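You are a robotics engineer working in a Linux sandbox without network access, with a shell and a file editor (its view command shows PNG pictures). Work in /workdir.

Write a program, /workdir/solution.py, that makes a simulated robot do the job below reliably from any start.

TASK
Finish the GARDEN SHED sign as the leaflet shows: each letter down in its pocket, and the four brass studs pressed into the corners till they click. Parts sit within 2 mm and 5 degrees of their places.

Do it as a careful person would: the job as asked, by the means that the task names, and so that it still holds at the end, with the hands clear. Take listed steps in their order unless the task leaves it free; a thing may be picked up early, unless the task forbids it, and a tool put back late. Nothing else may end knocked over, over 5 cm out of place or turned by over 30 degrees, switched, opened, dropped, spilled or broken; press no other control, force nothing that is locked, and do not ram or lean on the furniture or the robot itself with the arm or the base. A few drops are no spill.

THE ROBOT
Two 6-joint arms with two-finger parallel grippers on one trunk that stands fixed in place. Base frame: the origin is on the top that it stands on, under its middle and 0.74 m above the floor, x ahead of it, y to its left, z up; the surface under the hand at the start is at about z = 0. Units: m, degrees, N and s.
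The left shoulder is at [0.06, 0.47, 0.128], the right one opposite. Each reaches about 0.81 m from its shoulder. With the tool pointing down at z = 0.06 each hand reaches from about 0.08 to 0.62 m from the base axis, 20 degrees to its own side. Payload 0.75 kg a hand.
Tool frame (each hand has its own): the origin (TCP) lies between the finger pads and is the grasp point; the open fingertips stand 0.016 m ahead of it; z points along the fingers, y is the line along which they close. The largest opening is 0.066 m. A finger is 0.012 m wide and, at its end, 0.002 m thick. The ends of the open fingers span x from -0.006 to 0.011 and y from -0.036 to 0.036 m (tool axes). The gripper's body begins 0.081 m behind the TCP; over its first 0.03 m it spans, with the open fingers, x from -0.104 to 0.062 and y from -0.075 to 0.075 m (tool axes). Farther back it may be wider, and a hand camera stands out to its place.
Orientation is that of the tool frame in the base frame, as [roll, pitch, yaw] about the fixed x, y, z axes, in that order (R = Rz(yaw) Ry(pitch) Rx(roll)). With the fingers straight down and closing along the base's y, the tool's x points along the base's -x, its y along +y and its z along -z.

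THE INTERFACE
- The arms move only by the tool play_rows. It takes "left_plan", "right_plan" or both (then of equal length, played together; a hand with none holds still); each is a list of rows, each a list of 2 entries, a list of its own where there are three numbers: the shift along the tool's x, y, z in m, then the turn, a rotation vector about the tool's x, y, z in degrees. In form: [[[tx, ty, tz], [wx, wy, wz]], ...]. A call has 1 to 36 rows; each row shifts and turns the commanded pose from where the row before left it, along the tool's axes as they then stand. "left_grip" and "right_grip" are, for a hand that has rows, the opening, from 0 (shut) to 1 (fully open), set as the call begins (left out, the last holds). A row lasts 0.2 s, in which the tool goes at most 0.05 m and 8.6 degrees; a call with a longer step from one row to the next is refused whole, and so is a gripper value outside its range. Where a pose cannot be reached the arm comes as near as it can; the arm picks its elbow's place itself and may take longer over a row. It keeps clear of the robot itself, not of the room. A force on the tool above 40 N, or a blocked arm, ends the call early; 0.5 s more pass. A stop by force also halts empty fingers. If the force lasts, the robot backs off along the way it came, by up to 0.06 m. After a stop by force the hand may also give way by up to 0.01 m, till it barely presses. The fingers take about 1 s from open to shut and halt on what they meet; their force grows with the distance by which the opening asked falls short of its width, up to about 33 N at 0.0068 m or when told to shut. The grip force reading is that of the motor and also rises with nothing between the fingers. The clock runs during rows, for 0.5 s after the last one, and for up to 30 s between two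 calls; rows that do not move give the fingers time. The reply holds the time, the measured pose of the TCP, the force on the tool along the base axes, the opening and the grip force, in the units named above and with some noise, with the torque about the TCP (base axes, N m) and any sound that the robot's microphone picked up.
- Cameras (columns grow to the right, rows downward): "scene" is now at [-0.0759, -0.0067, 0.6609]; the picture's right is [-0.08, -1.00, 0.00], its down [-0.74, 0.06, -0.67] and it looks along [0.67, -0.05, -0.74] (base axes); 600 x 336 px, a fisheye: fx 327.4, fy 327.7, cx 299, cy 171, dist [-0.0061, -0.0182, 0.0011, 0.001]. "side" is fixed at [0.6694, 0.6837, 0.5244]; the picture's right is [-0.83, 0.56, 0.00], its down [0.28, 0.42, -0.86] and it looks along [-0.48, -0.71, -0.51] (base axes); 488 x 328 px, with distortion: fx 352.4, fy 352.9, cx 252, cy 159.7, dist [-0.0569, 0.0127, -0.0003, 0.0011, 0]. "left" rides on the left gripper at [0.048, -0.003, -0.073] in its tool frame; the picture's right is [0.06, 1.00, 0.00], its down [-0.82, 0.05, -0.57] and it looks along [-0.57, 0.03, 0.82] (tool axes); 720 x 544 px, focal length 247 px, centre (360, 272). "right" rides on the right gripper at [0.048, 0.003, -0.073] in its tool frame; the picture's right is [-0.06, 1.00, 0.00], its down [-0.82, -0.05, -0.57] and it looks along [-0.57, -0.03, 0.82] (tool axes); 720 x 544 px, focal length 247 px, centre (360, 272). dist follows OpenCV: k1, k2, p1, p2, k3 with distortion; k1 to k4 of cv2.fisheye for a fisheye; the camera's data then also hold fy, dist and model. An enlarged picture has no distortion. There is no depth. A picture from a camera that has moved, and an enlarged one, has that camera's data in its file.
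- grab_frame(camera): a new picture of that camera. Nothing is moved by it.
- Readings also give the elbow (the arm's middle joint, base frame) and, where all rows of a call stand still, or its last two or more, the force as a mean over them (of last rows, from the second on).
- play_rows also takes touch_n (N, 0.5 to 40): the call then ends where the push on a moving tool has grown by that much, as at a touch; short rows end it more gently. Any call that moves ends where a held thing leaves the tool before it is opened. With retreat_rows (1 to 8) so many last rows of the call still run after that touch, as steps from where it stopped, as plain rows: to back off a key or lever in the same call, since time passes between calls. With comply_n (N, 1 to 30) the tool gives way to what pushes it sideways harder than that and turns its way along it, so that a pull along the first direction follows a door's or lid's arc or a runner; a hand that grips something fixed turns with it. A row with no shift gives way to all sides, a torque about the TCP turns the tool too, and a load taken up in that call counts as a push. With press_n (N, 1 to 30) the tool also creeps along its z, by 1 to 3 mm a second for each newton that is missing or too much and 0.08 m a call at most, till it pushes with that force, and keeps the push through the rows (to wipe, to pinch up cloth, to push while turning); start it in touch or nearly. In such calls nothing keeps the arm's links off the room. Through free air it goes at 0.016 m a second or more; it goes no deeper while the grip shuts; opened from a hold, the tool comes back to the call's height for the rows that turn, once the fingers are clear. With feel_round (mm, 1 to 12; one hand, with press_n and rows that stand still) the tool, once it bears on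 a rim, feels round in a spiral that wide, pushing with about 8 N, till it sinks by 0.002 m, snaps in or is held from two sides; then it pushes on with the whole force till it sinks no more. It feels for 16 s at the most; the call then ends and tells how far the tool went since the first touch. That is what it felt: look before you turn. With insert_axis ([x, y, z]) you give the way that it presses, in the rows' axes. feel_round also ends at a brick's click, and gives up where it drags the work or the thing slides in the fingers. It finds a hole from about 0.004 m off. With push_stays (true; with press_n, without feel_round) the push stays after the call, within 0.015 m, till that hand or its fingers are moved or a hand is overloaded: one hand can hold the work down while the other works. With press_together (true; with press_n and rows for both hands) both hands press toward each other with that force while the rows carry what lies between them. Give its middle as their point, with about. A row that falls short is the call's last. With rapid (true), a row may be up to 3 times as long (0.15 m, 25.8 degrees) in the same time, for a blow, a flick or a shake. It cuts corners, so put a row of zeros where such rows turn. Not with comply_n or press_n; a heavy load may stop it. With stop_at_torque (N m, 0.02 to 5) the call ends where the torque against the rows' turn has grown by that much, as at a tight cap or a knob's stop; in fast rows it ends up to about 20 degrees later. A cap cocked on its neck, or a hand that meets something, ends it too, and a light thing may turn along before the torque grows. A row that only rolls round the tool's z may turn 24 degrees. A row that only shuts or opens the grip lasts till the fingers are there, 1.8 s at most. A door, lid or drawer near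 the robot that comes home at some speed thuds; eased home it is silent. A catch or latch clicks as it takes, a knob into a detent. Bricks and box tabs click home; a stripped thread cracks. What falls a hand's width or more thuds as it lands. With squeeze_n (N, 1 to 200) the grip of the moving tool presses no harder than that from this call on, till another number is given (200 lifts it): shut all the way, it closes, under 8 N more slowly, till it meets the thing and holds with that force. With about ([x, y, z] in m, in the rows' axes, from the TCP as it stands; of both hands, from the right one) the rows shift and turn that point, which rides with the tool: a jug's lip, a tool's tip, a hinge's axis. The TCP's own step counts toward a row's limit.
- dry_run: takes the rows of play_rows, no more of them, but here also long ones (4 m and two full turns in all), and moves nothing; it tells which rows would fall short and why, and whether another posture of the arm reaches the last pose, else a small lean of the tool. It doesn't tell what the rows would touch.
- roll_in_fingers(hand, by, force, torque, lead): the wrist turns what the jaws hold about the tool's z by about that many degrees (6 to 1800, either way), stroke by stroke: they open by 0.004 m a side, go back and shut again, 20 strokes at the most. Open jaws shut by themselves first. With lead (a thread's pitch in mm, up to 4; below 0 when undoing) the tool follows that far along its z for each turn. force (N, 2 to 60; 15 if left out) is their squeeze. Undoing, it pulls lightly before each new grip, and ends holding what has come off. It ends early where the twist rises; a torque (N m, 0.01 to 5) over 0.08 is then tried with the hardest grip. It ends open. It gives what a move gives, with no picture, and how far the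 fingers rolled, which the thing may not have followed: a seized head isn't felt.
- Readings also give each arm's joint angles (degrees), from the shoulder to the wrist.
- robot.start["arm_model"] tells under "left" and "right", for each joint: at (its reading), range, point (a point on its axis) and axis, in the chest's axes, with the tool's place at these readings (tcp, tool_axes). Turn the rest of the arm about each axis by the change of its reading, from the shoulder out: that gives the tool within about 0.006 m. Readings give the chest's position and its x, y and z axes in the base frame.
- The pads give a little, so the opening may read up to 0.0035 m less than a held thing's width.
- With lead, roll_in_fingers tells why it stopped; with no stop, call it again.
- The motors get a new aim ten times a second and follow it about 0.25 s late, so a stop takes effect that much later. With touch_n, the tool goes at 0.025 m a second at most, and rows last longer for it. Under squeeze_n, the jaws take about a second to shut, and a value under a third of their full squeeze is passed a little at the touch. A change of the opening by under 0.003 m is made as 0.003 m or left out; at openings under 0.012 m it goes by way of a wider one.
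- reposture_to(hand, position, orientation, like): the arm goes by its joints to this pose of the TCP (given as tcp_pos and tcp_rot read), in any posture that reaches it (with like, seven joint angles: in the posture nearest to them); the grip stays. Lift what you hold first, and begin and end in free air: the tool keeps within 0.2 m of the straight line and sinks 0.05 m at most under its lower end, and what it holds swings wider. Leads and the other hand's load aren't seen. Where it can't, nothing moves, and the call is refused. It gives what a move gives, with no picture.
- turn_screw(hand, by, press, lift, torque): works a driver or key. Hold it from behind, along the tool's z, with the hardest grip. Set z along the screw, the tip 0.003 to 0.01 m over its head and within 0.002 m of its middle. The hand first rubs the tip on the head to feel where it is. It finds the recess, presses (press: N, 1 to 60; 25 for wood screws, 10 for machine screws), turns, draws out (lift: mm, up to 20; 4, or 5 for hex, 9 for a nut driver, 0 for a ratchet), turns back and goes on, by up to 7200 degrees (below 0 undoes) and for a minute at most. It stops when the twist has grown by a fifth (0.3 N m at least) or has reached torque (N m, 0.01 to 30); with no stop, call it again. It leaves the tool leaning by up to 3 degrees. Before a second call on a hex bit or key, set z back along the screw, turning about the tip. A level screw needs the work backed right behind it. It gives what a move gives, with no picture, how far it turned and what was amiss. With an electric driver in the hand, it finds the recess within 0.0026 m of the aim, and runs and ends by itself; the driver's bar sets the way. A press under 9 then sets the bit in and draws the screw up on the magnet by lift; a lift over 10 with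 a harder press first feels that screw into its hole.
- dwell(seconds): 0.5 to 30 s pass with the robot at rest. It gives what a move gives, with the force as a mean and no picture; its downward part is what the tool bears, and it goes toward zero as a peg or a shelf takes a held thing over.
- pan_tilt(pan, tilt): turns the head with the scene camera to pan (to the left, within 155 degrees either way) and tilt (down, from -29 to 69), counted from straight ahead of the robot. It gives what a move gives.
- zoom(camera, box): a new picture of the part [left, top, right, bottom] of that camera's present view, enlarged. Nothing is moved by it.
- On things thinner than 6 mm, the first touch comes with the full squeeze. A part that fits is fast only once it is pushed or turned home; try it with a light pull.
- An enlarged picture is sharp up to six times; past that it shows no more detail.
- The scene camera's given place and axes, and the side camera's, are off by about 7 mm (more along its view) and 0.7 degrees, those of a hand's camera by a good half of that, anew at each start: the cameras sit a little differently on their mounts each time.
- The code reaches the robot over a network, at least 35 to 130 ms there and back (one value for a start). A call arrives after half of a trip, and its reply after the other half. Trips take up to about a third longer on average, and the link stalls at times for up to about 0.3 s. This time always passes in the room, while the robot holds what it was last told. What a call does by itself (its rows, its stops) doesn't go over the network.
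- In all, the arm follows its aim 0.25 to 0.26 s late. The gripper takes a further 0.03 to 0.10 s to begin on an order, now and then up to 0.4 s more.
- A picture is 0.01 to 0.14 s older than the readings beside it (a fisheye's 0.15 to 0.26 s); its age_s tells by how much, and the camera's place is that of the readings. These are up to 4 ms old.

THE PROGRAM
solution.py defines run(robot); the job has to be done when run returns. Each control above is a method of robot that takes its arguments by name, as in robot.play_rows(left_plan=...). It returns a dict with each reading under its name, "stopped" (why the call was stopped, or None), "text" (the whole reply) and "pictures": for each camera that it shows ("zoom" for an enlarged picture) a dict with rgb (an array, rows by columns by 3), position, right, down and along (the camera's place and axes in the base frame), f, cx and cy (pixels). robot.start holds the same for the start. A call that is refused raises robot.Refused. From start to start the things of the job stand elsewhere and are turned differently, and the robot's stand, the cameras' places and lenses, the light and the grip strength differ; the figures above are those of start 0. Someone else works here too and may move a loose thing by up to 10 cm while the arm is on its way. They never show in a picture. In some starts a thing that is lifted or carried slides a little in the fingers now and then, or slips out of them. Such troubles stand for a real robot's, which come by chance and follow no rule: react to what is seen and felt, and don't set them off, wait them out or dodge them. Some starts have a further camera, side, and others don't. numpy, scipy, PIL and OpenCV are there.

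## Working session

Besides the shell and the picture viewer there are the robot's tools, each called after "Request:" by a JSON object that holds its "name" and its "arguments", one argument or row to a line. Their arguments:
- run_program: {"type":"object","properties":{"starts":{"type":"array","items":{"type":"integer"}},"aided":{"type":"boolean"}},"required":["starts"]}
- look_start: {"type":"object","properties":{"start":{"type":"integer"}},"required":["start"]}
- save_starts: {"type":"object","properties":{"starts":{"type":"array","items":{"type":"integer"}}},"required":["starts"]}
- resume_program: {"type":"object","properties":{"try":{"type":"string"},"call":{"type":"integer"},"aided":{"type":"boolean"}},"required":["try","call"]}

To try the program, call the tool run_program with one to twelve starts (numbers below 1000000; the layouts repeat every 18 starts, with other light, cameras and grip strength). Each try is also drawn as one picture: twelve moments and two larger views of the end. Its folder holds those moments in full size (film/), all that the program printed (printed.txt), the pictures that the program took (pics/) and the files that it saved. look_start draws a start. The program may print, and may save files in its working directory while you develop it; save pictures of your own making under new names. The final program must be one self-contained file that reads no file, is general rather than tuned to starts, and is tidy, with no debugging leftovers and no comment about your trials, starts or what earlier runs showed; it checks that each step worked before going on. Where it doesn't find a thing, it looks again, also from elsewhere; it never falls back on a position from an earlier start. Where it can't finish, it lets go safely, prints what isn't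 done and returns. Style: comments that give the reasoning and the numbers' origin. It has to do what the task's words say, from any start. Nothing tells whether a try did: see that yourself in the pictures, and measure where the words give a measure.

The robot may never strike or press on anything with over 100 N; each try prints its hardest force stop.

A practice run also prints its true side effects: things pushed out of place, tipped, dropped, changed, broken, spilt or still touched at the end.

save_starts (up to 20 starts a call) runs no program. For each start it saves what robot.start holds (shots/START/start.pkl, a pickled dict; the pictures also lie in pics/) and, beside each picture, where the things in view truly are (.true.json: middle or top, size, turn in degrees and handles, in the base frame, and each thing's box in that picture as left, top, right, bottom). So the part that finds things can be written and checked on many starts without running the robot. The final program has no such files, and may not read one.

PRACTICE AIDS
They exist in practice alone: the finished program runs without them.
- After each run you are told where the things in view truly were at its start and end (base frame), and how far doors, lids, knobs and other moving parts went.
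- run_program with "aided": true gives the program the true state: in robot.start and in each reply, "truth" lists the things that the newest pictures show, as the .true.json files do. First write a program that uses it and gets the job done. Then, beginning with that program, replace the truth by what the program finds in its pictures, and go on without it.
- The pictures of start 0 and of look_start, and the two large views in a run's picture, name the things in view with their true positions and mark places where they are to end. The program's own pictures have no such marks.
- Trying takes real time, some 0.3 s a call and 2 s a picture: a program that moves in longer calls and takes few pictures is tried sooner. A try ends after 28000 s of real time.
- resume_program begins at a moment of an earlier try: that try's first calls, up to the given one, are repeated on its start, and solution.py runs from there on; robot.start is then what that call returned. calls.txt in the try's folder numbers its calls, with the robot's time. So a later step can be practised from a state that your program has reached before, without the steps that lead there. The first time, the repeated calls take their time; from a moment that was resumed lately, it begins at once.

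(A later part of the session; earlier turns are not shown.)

Request:
{"name": "run_program", "arguments": {
  "starts": [70,72,73,74,75,78,79,80,81,82],
  "aided": true
}}

```text
start 70: the program ran to its end; ended at 2089 s after 1419 calls; force stops 0; side effects: none; picture: runs/016_start70/film.png
truly, at the start (base frame, m): shed plaque middle [0.315, -0.083, 0.014], turned 175.0 degrees; cut g letter middle [0.355, -0.236, 0.017], turned -168.0 degrees; cut a letter middle [0.333, 0.322, 0.018], turned 84.0 degrees; cut r letter middle [0.227, 0.25, 0.017], turned -43.0 degrees; cut d letter middle [0.434, -0.339, 0.026], turned -96.0 degrees; cut e letter middle [0.367, 0.245, 0.026], turned -5.0 degrees; cut n letter middle [0.367, 0.18, 0.026], turned 106.0 degrees; cut s letter middle [0.268, -0.279, 0.026], turned 56.0 degrees; cut h letter middle [0.47, -0.28, 0.026], turned 101.0 degrees; cut e letter middle [0.273, -0.351, 0.026], turned 128.0 degrees; cut d letter middle [0.444, 0.27, 0.026], turned 26.0 degrees; brass corner stud middle [0.542, 0.24, 0.009], turned 16.0 degrees; brass corner stud middle [0.478, 0.102, 0.009], turned -172.0 degrees; brass corner stud middle [0.345, -0.475, 0.008], turned -29.0 degrees; letter board middle [0.38, 0.23, 0.009], turned -90.0 degrees; spelling board middle [0.382, -0.338, 0.009], turned -90.0 degrees
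truly, at the end (base frame, m): shed plaque middle [0.315, -0.087, 0.014], turned 177.0 degrees; cut g letter middle [0.421, -0.117, 0.029], turned 177.0 degrees; cut a letter middle [0.378, -0.115, 0.029], turned 177.0 degrees; cut r letter middle [0.335, -0.113, 0.029], turned 177.0 degrees; cut d letter middle [0.292, -0.11, 0.029], turned 177.0 degrees; cut e letter middle [0.296, -0.038, 0.029], turned 177.0 degrees; cut n letter middle [0.281, 0.133, 0.017], turned 90.0 degrees; cut s letter middle [0.382, -0.043, 0.029], turned 177.0 degrees; cut h letter middle [0.339, -0.041, 0.029], turned -3.0 degrees; cut e letter middle [0.249, -0.108, 0.029], turned 177.0 degrees; cut d letter middle [0.253, -0.036, 0.029], turned 177.0 degrees; brass corner stud middle [0.46, -0.147, 0.03], turned -122.0 degrees; brass corner stud middle [0.164, -0.131, 0.03], turned -96.0 degrees; brass corner stud middle [0.171, -0.006, 0.03], turned -7.0 degrees; brass corner stud middle [0.467, -0.021, 0.03], turned -146.0 degrees; blue t-shirt middle [0.36, -0.707, 0.011], its own corners (two of the hem, then the upper outer ends) [[0.315, -0.55, 0.009], [0.407, -0.549, 0.01], [0.46, -0.652, 0.01], [0.259, -0.652, 0.01]], the middle of its top edge [0.36, -0.524, 0.002], 29% lying open
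Trying again: forced slip
Trying again: forced slip
Trying again: forced slip
Trying again: forced slip
Trying again: forced slip
Trying again: no N can be reached
Trying again: no N can be reached
Trying again: no N can be reached
Trying again: no N can be reached
Trying again: no N can be reached
Trying again: no N can be reached
Trying again: no N can be reached
Trying again: no N can be reached
Trying again: forced slip
Trying again: no N can be reached
Trying again: no N can be reached
Trying again: no N can be reached
Trying again: no N can be reached
Trying again: no N can be reached
Trying again: no N can be reached
Trying again: no N can be reached
Trying again: no N can be reached
Trying again: no N can be reached
Trying again: no N can be reached
Not done: N (place 6) is not in

start 72: the program ran to its end; ended at 1355 s after 843 calls; force stops 0; side effects: none; picture: runs/016_start72/film.png
truly, at the start (base frame, m): shed plaque middle [0.39, -0.055, 0.014], turned -90.0 degrees; cut g letter middle [0.398, -0.289, 0.026], turned 163.0 degrees; cut a letter middle [0.503, 0.186, 0.026], turned 51.0 degrees; cut r letter middle [0.258, 0.298, 0.026], turned -117.0 degrees; cut d letter middle [0.265, -0.276, 0.026], turned 81.0 degrees; cut e letter middle [0.344, 0.26, 0.026], turned -112.0 degrees; cut n letter middle [0.24, 0.2, 0.018], turned 166.0 degrees; cut s letter middle [0.288, -0.352, 0.026], turned -121.0 degrees; cut h letter middle [0.518, -0.387, 0.023], turned 116.0 degrees; cut e letter middle [0.294, -0.431, 0.019], turned 164.0 degrees; cut d letter middle [0.382, 0.193, 0.026], turned -92.0 degrees; brass corner stud middle [0.455, 0.327, 0.009], turned -179.0 degrees; brass corner stud middle [0.425, 0.126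, 0.009], turned 171.0 degrees; brass corner stud middle [0.48, -0.3, 0.02], turned -90.0 degrees; brass corner stud middle [0.471, -0.229, 0.009], turned 28.0 degrees; letter board middle [0.38, 0.23, 0.009], turned -90.0 degrees
truly, at the end (base frame, m): shed plaque middle [0.39, -0.055, 0.014], turned -90.0 degrees; cut g letter middle [0.414, 0.053, 0.029], turned -90.0 degrees; cut a letter middle [0.414, 0.009, 0.029], turned -90.0 degrees; cut r letter middle [0.414, -0.033, 0.029], turned -90.0 degrees; cut d letter middle [0.414, -0.076, 0.029], turned -90.0 degrees; cut e letter middle [0.342, -0.076, 0.029], turned -90.0 degrees; cut n letter middle [0.414, -0.162, 0.029], turned 90.0 degrees; cut s letter middle [0.342, 0.01, 0.029], turned 90.0 degrees; cut h letter middle [0.342, -0.033, 0.029], turned 90.0 degrees; cut e letter middle [0.414, -0.12, 0.029], turned -90.0 degrees; cut d letter middle [0.342, -0.12, 0.029], turned -90.0 degrees; brass corner stud middle [0.316, 0.093, 0.03], turned 163.0 degrees; brass corner stud middle [0.442, -0.203, 0.03], turned 58.0 degrees; brass corner stud middle [0.442, 0.093, 0.03], turned 157.0 degrees; brass corner stud middle [0.316, -0.203, 0.03], turned -91.0 degrees; blue t-shirt middle [0.36, -0.707, 0.011], its own corners (two of the hem, then the upper outer ends) [[0.315, -0.55, 0.009], [0.407, -0.549, 0.01], [0.46, -0.652, 0.01], [0.259, -0.652, 0.01]], the middle of its top edge [0.36, -0.524, 0.002], 29% lying open
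Trying again: forced slip
Trying again: forced slip
Trying again: forced slip
Trying again: forced slip
Trying again: no G can be reached
Trying again: forced slip
Trying again: forced slip
The sign is finished.

start 73: the program ran to its end; ended at 1147 s after 775 calls; force stops 0; side effects: none; picture: runs/016_start73/film.png
truly, at the start (base frame, m): shed plaque middle [0.345, -0.057, 0.014], turned 18.0 degrees; cut g letter middle [0.386, -0.277, 0.026], turned 17.0 degrees; cut a letter middle [0.367, 0.297, 0.026], turned 10.0 degrees; cut r letter middle [0.268, 0.306, 0.026], turned -18.0 degrees; cut d letter middle [0.432, -0.34, 0.026], turned -96.0 degrees; cut e letter middle [0.418, 0.155, 0.026], turned 109.0 degrees; cut n letter middle [0.327, 0.2, 0.026], turned 115.0 degrees; cut s letter middle [0.26, -0.275, 0.026], turned 148.0 degrees; cut h letter middle [0.372, -0.405, 0.026], turned 25.0 degrees; cut e letter middle [0.3, -0.401, 0.026], turned 21.0 degrees; cut d letter middle [0.477, 0.203, 0.026], turned -2.0 degrees; brass corner stud middle [0.48, 0.27, 0.02], turned -90.0 degrees; brass corner stud middle [0.546, 0.296, 0.009], turned 56.0 degrees; brass corner stud middle [0.496, -0.43, 0.009], turned -122.0 degrees; letter board middle [0.38, 0.23, 0.009], turned -90.0 degrees; spelling board middle [0.38, -0.34, 0.009], turned -90.0 degrees
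truly, at the end (base frame, m): shed plaque middle [0.344, -0.055, 0.014], turned 19.0 degrees; cut g letter middle [0.235, -0.067, 0.029], turned 19.0 degrees; cut a letter middle [0.275, -0.053, 0.029], turned 19.0 degrees; cut r letter middle [0.316, -0.039, 0.029], turned 19.0 degrees; cut d letter middle [0.357, -0.026, 0.029], turned 19.0 degrees; cut e letter middle [0.38, -0.093, 0.029], turned 18.0 degrees; cut n letter middle [0.439, 0.002, 0.029], turned 19.0 degrees; cut s letter middle [0.298, -0.121, 0.029], turned -161.0 degrees; cut h letter middle [0.339, -0.107, 0.029], turned -161.0 degrees; cut e letter middle [0.398, -0.011, 0.029], turned 19.0 degrees; cut d letter middle [0.42, -0.08, 0.029], turned 19.0 degrees; brass corner stud middle [0.468, 0.042, 0.03], turned -123.0 degrees; brass corner stud middle [0.508, -0.078, 0.03], turned -119.0 degrees; brass corner stud middle [0.228, -0.172, 0.03], turned 179.0 degrees; brass corner stud middle [0.187, -0.053, 0.03], turned -64.0 degrees; blue t-shirt middle [0.36, -0.707, 0.011], its own corners (two of the hem, then the upper outer ends) [[0.315, -0.55, 0.009], [0.407, -0.549, 0.01], [0.46, -0.652, 0.01], [0.259, -0.652, 0.01]], the middle of its top edge [0.36, -0.524, 0.002], 29% lying open
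Trying again: forced slip
Trying again: forced slip
Trying again: forced slip
Trying again: the right arm was stopped: stopped in row 7 (right hand): the held thing left the tool; the commanded pose is now the measured one
Trying again: forced slip
Trying again: forced slip
Trying again: forced slip
The sign is finished.

start 74: the program ran to its end; ended at 1407 s after 918 calls; force stops 0; side effects: none; picture: runs/016_start74/film.png
truly, at the start (base frame, m): shed plaque middle [0.36, -0.101, 0.014], turned 5.0 degrees; cut g letter middle [0.497, -0.434, 0.017], turned 90.0 degrees; cut a letter middle [0.339, 0.294, 0.026], turned 176.0 degrees; cut r letter middle [0.269, 0.318, 0.022], turned -41.0 degrees; cut d letter middle [0.429, -0.291, 0.026], turned -148.0 degrees; cut e letter middle [0.261, 0.235, 0.026], turned -61.0 degrees; cut n letter middle [0.244, 0.143, 0.021], turned -43.0 degrees; cut s letter middle [0.285, -0.403, 0.026], turned -124.0 degrees; cut h letter middle [0.297, -0.238, 0.017], turned -67.0 degrees; cut e letter middle [0.466, -0.364, 0.026], turned 65.0 degrees; cut d letter middle [0.432, 0.23, 0.026], turned -104.0 degrees; brass corner stud middle [0.489, 0.359, 0.009], turned -172.0 degrees; brass corner stud middle [0.48, 0.19, 0.02], turned -90.0 degrees; brass corner stud middle [0.48, -0.3, 0.02], turned -90.0 degrees; brass corner stud middle [0.542, -0.263, 0.009], turned -69.0 degrees; letter board middle [0.38, 0.23, 0.009], turned -90.0 degrees
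truly, at the end (base frame, m): shed plaque middle [0.36, -0.101, 0.014], turned 5.0 degrees; cut g letter middle [0.251, -0.086, 0.029], turned 5.0 degrees; cut a letter middle [0.294, -0.082, 0.029], turned 5.0 degrees; cut r letter middle [0.337, -0.078, 0.029], turned 5.0 degrees; cut d letter middle [0.38, -0.075, 0.029], turned 5.0 degrees; cut e letter middle [0.386, -0.147, 0.029], turned 5.0 degrees; cut n letter middle [0.466, -0.068, 0.029], turned -175.0 degrees; cut s letter middle [0.3, -0.154, 0.029], turned -175.0 degrees; cut h letter middle [0.343, -0.15, 0.029], turned -175.0 degrees; cut e letter middle [0.423, -0.071, 0.029], turned 5.0 degrees; cut d letter middle [0.429, -0.143, 0.029], turned 5.0 degrees; brass corner stud middle [0.514, -0.162, 0.03], turned -17.0 degrees; brass corner stud middle [0.209, -0.061, 0.03], turned -15.0 degrees; brass corner stud middle [0.219, -0.187, 0.03], turned 23.0 degrees; brass corner stud middle [0.504, -0.036, 0.03], turned -16.0 degrees; blue t-shirt middle [0.36, -0.707, 0.011], its own corners (two of the hem, then the upper outer ends) [[0.314, -0.55, 0.009], [0.406, -0.55, 0.01], [0.46, -0.652, 0.01], [0.259, -0.652, 0.01]], the middle of its top edge [0.36, -0.524, 0.002], 29% lying open
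Trying again: the R is not where it was
Trying again: forced slip
Trying again: forced slip
Trying again: forced slip
Trying again: forced slip
Trying again: forced slip
Trying again: forced slip
The sign is finished.

start 75: the program ran to its end; ended at 1669 s after 1157 calls; force stops 0; side effects: none; picture: runs/016_start75/film.png
truly, at the start (base frame, m): shed plaque middle [0.422, 0.004, 0.014], turned -85.0 degrees; cut g letter middle [0.343, -0.213, 0.026], turned 104.0 degrees; cut a letter middle [0.366, 0.356, 0.026], turned -135.0 degrees; cut r letter middle [0.288, 0.372, 0.02], turned -177.0 degrees; cut d letter middle [0.346, -0.315, 0.026], turned -172.0 degrees; cut e letter middle [0.299, 0.304, 0.026], turned -173.0 degrees; cut n letter middle [0.301, 0.236, 0.026], turned 91.0 degrees; cut s letter middle [0.255, -0.228, 0.026], turned -53.0 degrees; cut h letter middle [0.413, -0.234, 0.026], turned -101.0 degrees; cut e letter middle [0.283, -0.334, 0.026], turned -92.0 degrees; cut d letter middle [0.462, 0.27, 0.026], turned 133.0 degrees; brass corner stud middle [0.48, 0.32, 0.02], turned -90.0 degrees; brass corner stud middle [0.558, 0.288, 0.009], turned 89.0 degrees; brass corner stud middle [0.355, -0.403, 0.009], turned -95.0 degrees; letter board middle [0.38, 0.28, 0.009], turned -90.0 degrees; leaflet middle [0.648, -0.059, 0.133], turned -90.0 degrees
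truly, at the end (base frame, m): shed plaque middle [0.422, 0.004, 0.014], turned -85.0 degrees; cut g letter middle [0.436, 0.113, 0.029], turned -84.0 degrees; cut a letter middle [0.44, 0.07, 0.029], turned -84.0 degrees; cut r letter middle [0.444, 0.028, 0.029], turned -85.0 degrees; cut d letter middle [0.448, -0.015, 0.029], turned -85.0 degrees; cut e letter middle [0.452, -0.058, 0.029], turned -84.0 degrees; cut n letter middle [0.456, -0.1, 0.029], turned -84.0 degrees; cut s letter middle [0.368, 0.063, 0.029], turned 95.0 degrees; cut h letter middle [0.372, 0.021, 0.029], turned -85.0 degrees; cut e letter middle [0.376, -0.022, 0.029], turned -85.0 degrees; cut d letter middle [0.381, -0.065, 0.029], turned -85.0 degrees; brass corner stud middle [0.334, 0.144, 0.03], turned 8.0 degrees; brass corner stud middle [0.46, 0.156, 0.03], turned 176.0 degrees; brass corner stud middle [0.363, -0.15, 0.03], turned -112.0 degrees; brass corner stud middle [0.046, 0.046, 0.009], turned 105.0 degrees; blue t-shirt middle [0.36, -0.657, 0.011], its own corners (two of the hem, then the upper outer ends) [[0.314, -0.5, 0.009], [0.406, -0.5, 0.01], [0.46, -0.602, 0.01], [0.259, -0.602, 0.01]], the middle of its top edge [0.36, -0.474, 0.002], 29% lying open
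Trying again: the A is not where it was
Trying again: forced slip
Trying again: forced slip
Trying again: forced slip
Trying again: forced slip
Trying again: forced slip
Trying again: forced slip
Trying again: no stud can be reached
Trying again: no stud can be reached
Trying again: no stud can be reached
Trying again: no stud can be reached
Trying again: no stud can be reached
Trying again: no stud can be reached
Trying again: no stud can be reached
Trying again: no stud can be reached
Trying again: no stud can be reached
Trying again: no stud can be reached
Trying again: no stud can be reached
Trying again: no stud can be reached
Trying again: no stud can be reached
Trying again: no stud can be reached
Trying again: no stud can be reached
Not done: stud (place 12) is not in

start 78: the program ran to its end; ended at 1218 s after 813 calls; force stops 0; side effects: none; picture: runs/016_start78/film.png
truly, at the start (base frame, m): shed plaque middle [0.41, -0.06, 0.014], turned -90.0 degrees; cut g letter middle [0.367, -0.272, 0.026], turned -150.0 degrees; cut a letter middle [0.428, 0.263, 0.026], turned 21.0 degrees; cut r letter middle [0.237, 0.3, 0.018], turned 161.0 degrees; cut d letter middle [0.444, -0.418, 0.026], turned -171.0 degrees; cut e letter middle [0.372, 0.157, 0.026], turned -129.0 degrees; cut n letter middle [0.367, 0.266, 0.026], turned 91.0 degrees; cut s letter middle [0.272, -0.259, 0.026], turned -17.0 degrees; cut h letter middle [0.381, -0.378, 0.026], turned -81.0 degrees; cut e letter middle [0.295, -0.425, 0.022], turned 17.0 degrees; cut d letter middle [0.507, 0.231, 0.026], turned -91.0 degrees; brass corner stud middle [0.456, 0.342, 0.009], turned -101.0 degrees; brass corner stud middle [0.472, 0.118, 0.009],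 turned 46.0 degrees; brass corner stud middle [0.493, -0.302, 0.02], turned -92.0 degrees; brass corner stud middle [0.433, -0.251, 0.008], turned -78.0 degrees; letter board middle [0.38, 0.23, 0.009], turned -90.0 degrees
truly, at the end (base frame, m): shed plaque middle [0.41, -0.06, 0.014], turned -90.0 degrees; cut g letter middle [0.434, 0.048, 0.029], turned -89.0 degrees; cut a letter middle [0.434, 0.005, 0.029], turned -89.0 degrees; cut r letter middle [0.434, -0.038, 0.029], turned -89.0 degrees; cut d letter middle [0.434, -0.081, 0.029], turned -89.0 degrees; cut e letter middle [0.362, -0.081, 0.029], turned -89.0 degrees; cut n letter middle [0.435, -0.167, 0.029], turned -89.0 degrees; cut s letter middle [0.362, 0.005, 0.029], turned -90.0 degrees; cut h letter middle [0.362, -0.039, 0.029], turned 90.0 degrees; cut e letter middle [0.435, -0.124, 0.029], turned -90.0 degrees; cut d letter middle [0.362, -0.125, 0.029], turned -89.0 degrees; brass corner stud middle [0.463, -0.207, 0.03], turned 103.0 degrees; brass corner stud middle [0.461, 0.089, 0.03], turned -84.0 degrees; brass corner stud middle [0.337, -0.208, 0.03], turned -5.0 degrees; brass corner stud middle [0.335, 0.088, 0.03], turned -152.0 degrees; blue t-shirt middle [0.36, -0.707, 0.011], its own corners (two of the hem, then the upper outer ends) [[0.315, -0.55, 0.009], [0.407, -0.549, 0.01], [0.46, -0.652, 0.01], [0.259, -0.652, 0.01]], the middle of its top edge [0.36, -0.524, 0.002], 29% lying open
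Trying again: forced slip
Trying again: forced slip
Trying again: forced slip
Trying again: forced slip
Trying again: forced slip
Trying again: forced slip
The sign is finished.

start 79: the program ran to its end; ended at 1350 s after 927 calls; force stops 0; side effects: none; picture: runs/016_start79/film.png
truly, at the start (base frame, m): shed plaque middle [0.346, -0.069, 0.014], turned 177.0 degrees; cut g letter middle [0.384, -0.246, 0.019], turned 1.0 degrees; cut a letter middle [0.403, 0.227, 0.026], turned -130.0 degrees; cut r letter middle [0.237, 0.241, 0.02], turned -90.0 degrees; cut d letter middle [0.449, -0.294, 0.026], turned 49.0 degrees; cut e letter middle [0.369, 0.157, 0.026], turned -165.0 degrees; cut n letter middle [0.288, 0.141, 0.022], turned 19.0 degrees; cut s letter middle [0.299, -0.275, 0.026], turned 78.0 degrees; cut h letter middle [0.534, -0.258, 0.017], turned 1.0 degrees; cut e letter middle [0.409, -0.393, 0.026], turned -71.0 degrees; cut d letter middle [0.432, 0.158, 0.026], turned 152.0 degrees; brass corner stud middle [0.464, 0.32, 0.009], turned -29.0 degrees; brass corner stud middle [0.519, 0.146, 0.009], turned 73.0 degrees; brass corner stud middle [0.544, -0.359, 0.009], turned -110.0 degrees; brass corner stud middle [0.48, -0.38, 0.02], turned -90.0 degrees; letter board middle [0.38, 0.23, 0.009], turned -90.0 degrees
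truly, at the end (base frame, m): shed plaque middle [0.346, -0.069, 0.014], turned 177.0 degrees; cut g letter middle [0.452, -0.098, 0.029], turned 178.0 degrees; cut a letter middle [0.41, -0.096, 0.029], turned 177.0 degrees; cut r letter middle [0.367, -0.094, 0.029], turned 177.0 degrees; cut d letter middle [0.324, -0.092, 0.029], turned 178.0 degrees; cut e letter middle [0.327, -0.02, 0.029], turned 177.0 degrees; cut n letter middle [0.237, -0.088, 0.029], turned -2.0 degrees; cut s letter middle [0.413, -0.024, 0.029], turned 177.0 degrees; cut h letter middle [0.369, -0.022, 0.029], turned 177.0 degrees; cut e letter middle [0.281, -0.09, 0.029], turned 178.0 degrees; cut d letter middle [0.284, -0.018, 0.029], turned 177.0 degrees; brass corner stud middle [0.492, -0.128, 0.03], turned -179.0 degrees; brass corner stud middle [0.202, 0.011, 0.03], turned 134.0 degrees; brass corner stud middle [0.497, -0.002, 0.03], turned -106.0 degrees; brass corner stud middle [0.196, -0.114, 0.03], turned -74.0 degrees; blue t-shirt middle [0.36, -0.707, 0.011], its own corners (two of the hem, then the upper outer ends) [[0.315, -0.55, 0.009], [0.407, -0.549, 0.01], [0.46, -0.652, 0.01], [0.259, -0.652, 0.01]], the middle of its top edge [0.36, -0.524, 0.002], 29% lying open
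Trying again: forced slip
Trying again: forced slip
Trying again: forced slip
Trying again: forced slip
Trying again: forced slip
Trying again: forced slip
Trying again: the D is not where it was
The sign is finished.

start 80: the program ran to its end; ended at 1098 s after 722 calls; force stops 0; side effects: none; picture: runs/016_start80/film.png
truly, at the start (base frame, m): shed plaque middle [0.361, 0.026, 0.014], turned 6.0 degrees; cut g letter middle [0.274, -0.222, 0.026], turned 17.0 degrees; cut a letter middle [0.365, 0.314, 0.026], turned -155.0 degrees; cut r letter middle [0.517, 0.25, 0.018], turned 117.0 degrees; cut d letter middle [0.348, -0.244, 0.026], turned -73.0 degrees; cut e letter middle [0.479, 0.429, 0.019], turned -172.0 degrees; cut n letter middle [0.278, 0.304, 0.026], turned -40.0 degrees; cut s letter middle [0.266, -0.146, 0.017], turned 90.0 degrees; cut h letter middle [0.42, -0.306, 0.026], turned 19.0 degrees; cut e letter middle [0.338, -0.314, 0.026], turned 162.0 degrees; cut d letter middle [0.255, 0.382, 0.026], turned 73.0 degrees; brass corner stud middle [0.415, 0.246, 0.009], turned -97.0 degrees; brass corner stud middle [0.325, 0.247, 0.009], turned 98.0 degrees; brass corner stud middle [0.48, -0.2, 0.02], turned -90.0 degrees; brass corner stud middle [0.549, -0.209, 0.009], turned 116.0 degrees; letter board middle [0.38, 0.336, 0.009], turned -90.0 degrees
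truly, at the end (base frame, m): shed plaque middle [0.361, 0.026, 0.014], turned 6.0 degrees; cut g letter middle [0.252, 0.038, 0.029], turned 6.0 degrees; cut a letter middle [0.295, 0.042, 0.029], turned 7.0 degrees; cut r letter middle [0.337, 0.047, 0.029], turned 6.0 degrees; cut d letter middle [0.431, -0.014, 0.029], turned 7.0 degrees; cut e letter middle [0.423, 0.057, 0.029], turned 6.0 degrees; cut n letter middle [0.466, 0.062, 0.029], turned 6.0 degrees; cut s letter middle [0.303, -0.029, 0.029], turned -174.0 degrees; cut h letter middle [0.345, -0.024, 0.029], turned -174.0 degrees; cut e letter middle [0.388, -0.019, 0.029], turned 7.0 degrees; cut d letter middle [0.38, 0.052, 0.029], turned 6.0 degrees; brass corner stud middle [0.209, 0.061, 0.03], turned -179.0 degrees; brass corner stud middle [0.223, -0.064, 0.03], turned -96.0 degrees; brass corner stud middle [0.517, -0.031, 0.03], turned -34.0 degrees; brass corner stud middle [0.503, 0.094, 0.03], turned -124.0 degrees; blue t-shirt middle [0.36, -0.607, 0.011], its own corners (two of the hem, then the upper outer ends) [[0.315, -0.45, 0.009], [0.407, -0.449, 0.01], [0.46, -0.552, 0.01], [0.259, -0.552, 0.01]], the middle of its top edge [0.36, -0.424, 0.002], 29% lying open
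Trying again: forced slip
Trying again: the N is not where it was
Trying again: forced slip
Trying again: no N can be reached
Trying again: forced slip
Trying again: forced slip
Trying again: forced slip
Trying again: forced slip
The sign is finished.

start 81: the program ran to its end; ended at 1209 s after 773 calls; force stops 0; side effects: none; picture: runs/016_start81/film.png
truly, at the start (base frame, m): shed plaque middle [0.418, -0.061, 0.014], turned -92.0 degrees; cut g letter middle [0.47, -0.432, 0.018], turned -90.0 degrees; cut a letter middle [0.362, 0.276, 0.026], turned -105.0 degrees; cut r letter middle [0.282, 0.28, 0.026], turned -88.0 degrees; cut d letter middle [0.362, -0.32, 0.026], turned -90.0 degrees; cut e letter middle [0.382, 0.16, 0.026], turned -19.0 degrees; cut n letter middle [0.253, 0.221, 0.026], turned 65.0 degrees; cut s letter middle [0.499, -0.28, 0.026], turned 165.0 degrees; cut h letter middle [0.373, -0.418, 0.026], turned 56.0 degrees; cut e letter middle [0.28, -0.402, 0.026], turned 39.0 degrees; cut d letter middle [0.424, 0.261, 0.026], turned 176.0 degrees; brass corner stud middle [0.556, 0.283, 0.009], turned -93.0 degrees; brass corner stud middle [0.489, 0.117, 0.009], turned -79.0 degrees; brass corner stud middle [0.254, -0.251, 0.009], turned -92.0 degrees; brass corner stud middle [0.48, -0.38, 0.02], turned -90.0 degrees; letter board middle [0.375, 0.235, 0.009], turned -93.0 degrees
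truly, at the end (base frame, m): shed plaque middle [0.419, -0.061, 0.014], turned -92.0 degrees; cut g letter middle [0.446, 0.045, 0.029], turned -92.0 degrees; cut a letter middle [0.444, 0.002, 0.029], turned -92.0 degrees; cut r letter middle [0.443, -0.04, 0.029], turned -92.0 degrees; cut d letter middle [0.442, -0.084, 0.029], turned -92.0 degrees; cut e letter middle [0.37, -0.082, 0.029], turned -92.0 degrees; cut n letter middle [0.439, -0.17, 0.029], turned 88.0 degrees; cut s letter middle [0.373, 0.005, 0.029], turned -91.0 degrees; cut h letter middle [0.371, -0.038, 0.029], turned -92.0 degrees; cut e letter middle [0.441, -0.126, 0.029], turned -92.0 degrees; cut d letter middle [0.369, -0.124, 0.029], turned -92.0 degrees; brass corner stud middle [0.349, 0.089, 0.03], turned -11.0 degrees; brass corner stud middle [0.475, 0.085, 0.03], turned -50.0 degrees; brass corner stud middle [0.34, -0.207, 0.03], turned -137.0 degrees; brass corner stud middle [0.466, -0.211, 0.03], turned 55.0 degrees; blue t-shirt middle [0.36, -0.707, 0.011], its own corners (two of the hem, then the upper outer ends) [[0.315, -0.55, 0.009], [0.407, -0.549, 0.01], [0.46, -0.652, 0.01], [0.259, -0.652, 0.01]], the middle of its top edge [0.36, -0.524, 0.002], 29% lying open
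Trying again: forced slip
Trying again: forced slip
Trying again: forced slip
Trying again: the H is not where it was
Trying again: forced slip
Trying again: forced slip
Trying again: forced slip
The sign is finished.

start 82: the program ran to its end; ended at 1826 s after 1273 calls; force stops 0; side effects: inlay stud1 on the floor; picture: runs/016_start82/film.png
truly, at the start (base frame, m): shed plaque middle [0.317, 0.035, 0.014], turned -98.0 degrees; cut g letter middle [0.47, -0.297, 0.026], turned -2.0 degrees; cut a letter middle [0.365, 0.37, 0.026], turned -102.0 degrees; cut r letter middle [0.298, 0.402, 0.026], turned -91.0 degrees; cut d letter middle [0.384, -0.219, 0.026], turned -14.0 degrees; cut e letter middle [0.447, 0.259, 0.026], turned 74.0 degrees; cut n letter middle [0.263, 0.333, 0.026], turned 83.0 degrees; cut s letter middle [0.293, -0.236, 0.026], turned 99.0 degrees; cut h letter middle [0.37, -0.28, 0.026], turned -79.0 degrees; cut e letter middle [0.294, -0.32, 0.026], turned -38.0 degrees; cut d letter middle [0.366, 0.252, 0.026], turned -66.0 degrees; brass corner stud middle [0.557, 0.396, 0.009], turned -92.0 degrees; brass corner stud middle [0.463, 0.46, 0.009], turned -2.0 degrees; brass corner stud middle [0.48, -0.2, 0.02], turned -90.0 degrees; brass corner stud middle [0.559, -0.181, 0.009], turned 88.0 degrees; blue t-shirt middle [0.36, -0.607, 0.011], its own corners (two of the hem, then the upper outer ends) [[0.314, -0.45, 0.009], [0.406, -0.45, 0.01], [0.46, -0.552, 0.01], [0.259, -0.552, 0.01]], the middle of its top edge [0.36, -0.424, 0.002], 29% lying open
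truly, at the end (base frame, m): shed plaque middle [0.317, 0.035, 0.014], turned -98.0 degrees; cut g letter middle [0.355, 0.139, 0.029], turned -98.0 degrees; cut a letter middle [0.349, 0.096, 0.029], turned -98.0 degrees; cut r letter middle [0.344, 0.053, 0.029], turned -98.0 degrees; cut d letter middle [0.338, 0.011, 0.029], turned -97.0 degrees; cut e letter middle [0.267, 0.02, 0.029], turned -98.0 degrees; cut n letter middle [0.326, -0.074, 0.029], turned -98.0 degrees; cut s letter middle [0.278, 0.106, 0.029], turned 82.0 degrees; cut h letter middle [0.273, 0.063, 0.029], turned 82.0 degrees; cut e letter middle [0.332, -0.032, 0.029], turned -98.0 degrees; cut d letter middle [0.261, -0.022, 0.029], turned -98.0 degrees; brass corner stud middle [0.388, 0.175, 0.03], turned -65.0 degrees; brass corner stud middle [-0.307, 1.076, -0.731], turned -18.0 degrees; brass corner stud middle [0.224, -0.102, 0.03], turned -45.0 degrees; brass corner stud middle [0.349, -0.118, 0.03], turned 113.0 degrees; blue t-shirt middle [0.36, -0.607, 0.011], its own corners (two of the hem, then the upper outer ends) [[0.314, -0.45, 0.009], [0.406, -0.45, 0.01], [0.46, -0.552, 0.01], [0.259, -0.552, 0.01]], the middle of its top edge [0.36, -0.424, 0.002], 29% lying open
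Trying again: forced slip
Trying again: forced slip
Trying again: forced slip
Trying again: forced slip
Trying again: forced slip
Trying again: forced slip
Trying again: no stud can be reached
Trying again: no stud can be reached
Trying again: no stud can be reached
Trying again: no stud can be reached
Trying again: no stud can be reached
Trying again: no stud can be reached
Trying again: no stud can be reached
Trying again: no stud can be reached
Trying again: no stud can be reached
Trying again: no stud can be reached
Trying again: no stud can be reached
Trying again: no stud can be reached
Trying again: no stud can be reached
Trying again: no stud can be reached
Trying again: no stud can be reached
Trying again: no stud can be reached
Trying again: no stud can be reached
Trying again: no stud can be reached
Trying again: no stud can be reached
Trying again: no stud can be reached
Not done: stud (place 13) is not in
```

```bash
cd /workdir; ls; ls src tools; wc -l src/*; python tools/sum.py 016 | head -150
```

```text
pics
runs
shots
solution.py
src
start0
tools
v
src:
a_base.py
b_shapes.py
c_vision.py
d_recognise.py
e_scene.py
f_arm.py
g_plan.py
h_hand.py
i_job.py

tools:
a1.py
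a2.py
a3.py
a4.py
a5.py
build.sh
c1.py
c2.py
c3.py
c4.py
c5.py
c6.py
c7.py
c8.py
dbg.py
dev.py
drop.py
lib.py
m1.py
shapefit.py
show.py
sum.py
t.py
t2.py
t3.py
t4.py
t5.py
t6.py
t7.py
t8.py
truth.py
vv.py
x1.py
x2.py
x3.py
x4.py
x5.py
xh.py
xlib.py
   91 src/a_base.py
  220 src/b_shapes.py
  228 src/c_vision.py
  143 src/d_recognise.py
  235 src/e_scene.py
  213 src/f_arm.py
  199 src/g_plan.py
  280 src/h_hand.py
  247 src/i_job.py
 1856 total
016_start70 2089s real 2417 F16 phantoms 22 lA47v rA>. rG89v# lG90v rG>..... lR90v# lR90v rR># rR>.. lN># lN179v# rD>. rE># rE>. rH>. rS>... lE>....... lD>.. ro48>.P lo90v ro48>.P lo180v lo90v ro48>.(proud 1.1)P ro180v lo90v ro48>.P  
      c369 v106 Trying again: no N can be reached
      c397 v117 Trying again: no N can be reached
      c425 v128 Trying again: no N can be reached
      c455 v140 Trying again: no N can be reached
      c485 v152 Trying again: no N can be reached
      c513 v163 Trying again: no N can be reached
      c541 v174 Trying again: no N can be reached
      c573 v187 Trying again: no N can be reached
      c1131 v347 Trying again: no N can be reached
      c1159 v358 Trying again: no N can be reached
      c1193 v372 Trying again: no N can be reached
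      c1227 v386 Trying again: no N can be reached
      c1259 v399 Trying again: no N can be reached
      c1287 v410 Trying again: no N can be reached
016_start72 1355s real 1742 F17 phantoms 4 lA>.... rG># rGv# lG># lG># lG91v lG>. lR>... lN44v rN>. rD>. rE30>. rH34>. rS>.. lE>.. lD># ro># lo90v lo48>.P lo180v lo90v ro48>.P ro180v ro90v ro48>.P ro48>.P  
      c214 v66 Trying again: no G can be reached
016_start73 1146s real 1532 F16 phantoms 4 lA>. rG># rG180v lG89v# rG>.. lR># rR rR>.. lN># lN>. rD>. rE># rE>. rH># rH89v rH>. rS>. lE>. lD>. ro>.P ro>.(proud 1.1)P lo>.P lo180v lo90v ro48>.P  
      c199 v56 Trying again: the right arm was stopped: stopped in row 7 (right hand): the held thing left the tool; the commanded pose is 
016_start74 1407s real 1808 F18 phantoms 1 lA>.... rG40>. lR29 lR29v rR>. rN40>.. rD>. rE># rE>. rH89v rH>. rS>. lEv rE>...... lDv rD># lD89v rD># lD89v# rD>. lo>.P ro>.P lo90v ro48v# ro48>.P ro180v# ro180v lo90v ro48>.P LOW v55:R0.59
      c157 v55 Trying again: the R is not where it was
016_start75 1669s real 2009 F17 phantoms 0 lA lA># lA>. rGv lG>.. lR32>. lNv rN>... rD>.... rE># lE>. rH># rH>. rS>. rE90v rE>. lD>.. lo>.P lo90v lo48>.P ro180v# ro48>.P ro180v# lo180v lo90v# LOW v22:A0.27 v149:D0.65
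      c55 v22 Trying again: the A is not where it was
      c759 v223 Trying again: no stud can be reached
      c787 v234 Trying again: no stud can be reached
      c815 v245 Trying again: no stud can be reached
      c843 v256 Trying again: no stud can be reached
      c871 v267 Trying again: no stud can be reached
      c899 v278 Trying again: no stud can be reached
      c927 v289 Trying again: no stud can be reached
      c955 v300 Trying again: no stud can be reached
      c983 v311 Trying again: no stud can be reached
      c1011 v322 Trying again: no stud can be reached
      c1039 v333 Trying again: no stud can be reached
      c1067 v344 Trying again: no stud can be reached
      c1095 v355 Trying again: no stud can be reached
016_start78 1218s real 1618 F17 phantoms 0 lA>. rG>. lR45>. lNv rN>. rD>.. rE31>. rH># rH>.. rS>.. lE># rE20>. lD>. ro48># ro90v# ro>.P ro180v ro90v# ro90v lo48>.P lo180v lo90v ro48>.P lo179v# ro90v lo48>.P  
016_start79 1349s real 1771 F19 phantoms 1 lAv rA># rA># rA># rA>.... rG30># rG>...... lR32v rR># lR90v rR># rR89v rR>. lN32>. rD rD>..... rE>.... rH89v rH>. rS>. lE>. lD>. lo>.P ro>.P lov ro>.P ro180v ro90v ro48>.P LOW v117:D0.19
      c427 v117 Trying again: the D is not where it was
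016_start80 1098s real 1455 F16 phantoms 0 lA>. rG># rG>. lR44>. lN lN># lN179v lN90v lN># lN># lD># lD># lD>. lE29>... rH>. rS>. rE>. rD>. lo>.P lo>.P ro>.P ro180v ro90v lo48>.P LOW v56:N0.03
      c168 v56 Trying again: the N is not where it was
      c251 v79 Trying again: no N can be reached
016_start81 1208s real 1596 F18 phantoms 0 lA>. rG43v# lG>.. lR>. lNv rN>. rD># rD># rE>.. rH rH>..... rS>. lE>. lD>. ro>.P lo90v# lo48># ro>.P lo180v# lo180v lo90v lo48>.P lo180v lo90v lo48>.P LOW v90:H0.05
      c298 v90 Trying again: the H is not where it was
016_start82 1826s real 2168 F18 phantoms 0 lA>... rG>.... lR># lR>. lN>. lD># rD>. rE># rE>. rH>. rS># rS31>. lE>. lD># rD23>... ro>.P lo90v lo48># ro90v ro48>.P lo90v lo48>.P  
      c735 v220 Trying again: no stud can be reached
      c763 v231 Trying again: no stud can be reached
      c791 v242 Trying again: no stud can be reached
      c819 v253 Trying again: no stud can be reached
      c847 v264 Trying again: no stud can be reached
      c875 v275 Trying again: no stud can be reached
      c903 v286 Trying again: no stud can be reached
      c931 v297 Trying again: no stud can be reached
      c959 v308 Trying again: no stud can be reached
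      c987 v319 Trying again: no stud can be reached
      c1015 v330 Trying again: no stud can be reached
      c1043 v341 Trying again: no stud can be reached
      c1071 v352 Trying again: no stud can be reached
      c1099 v363 Trying again: no stud can be reached
```

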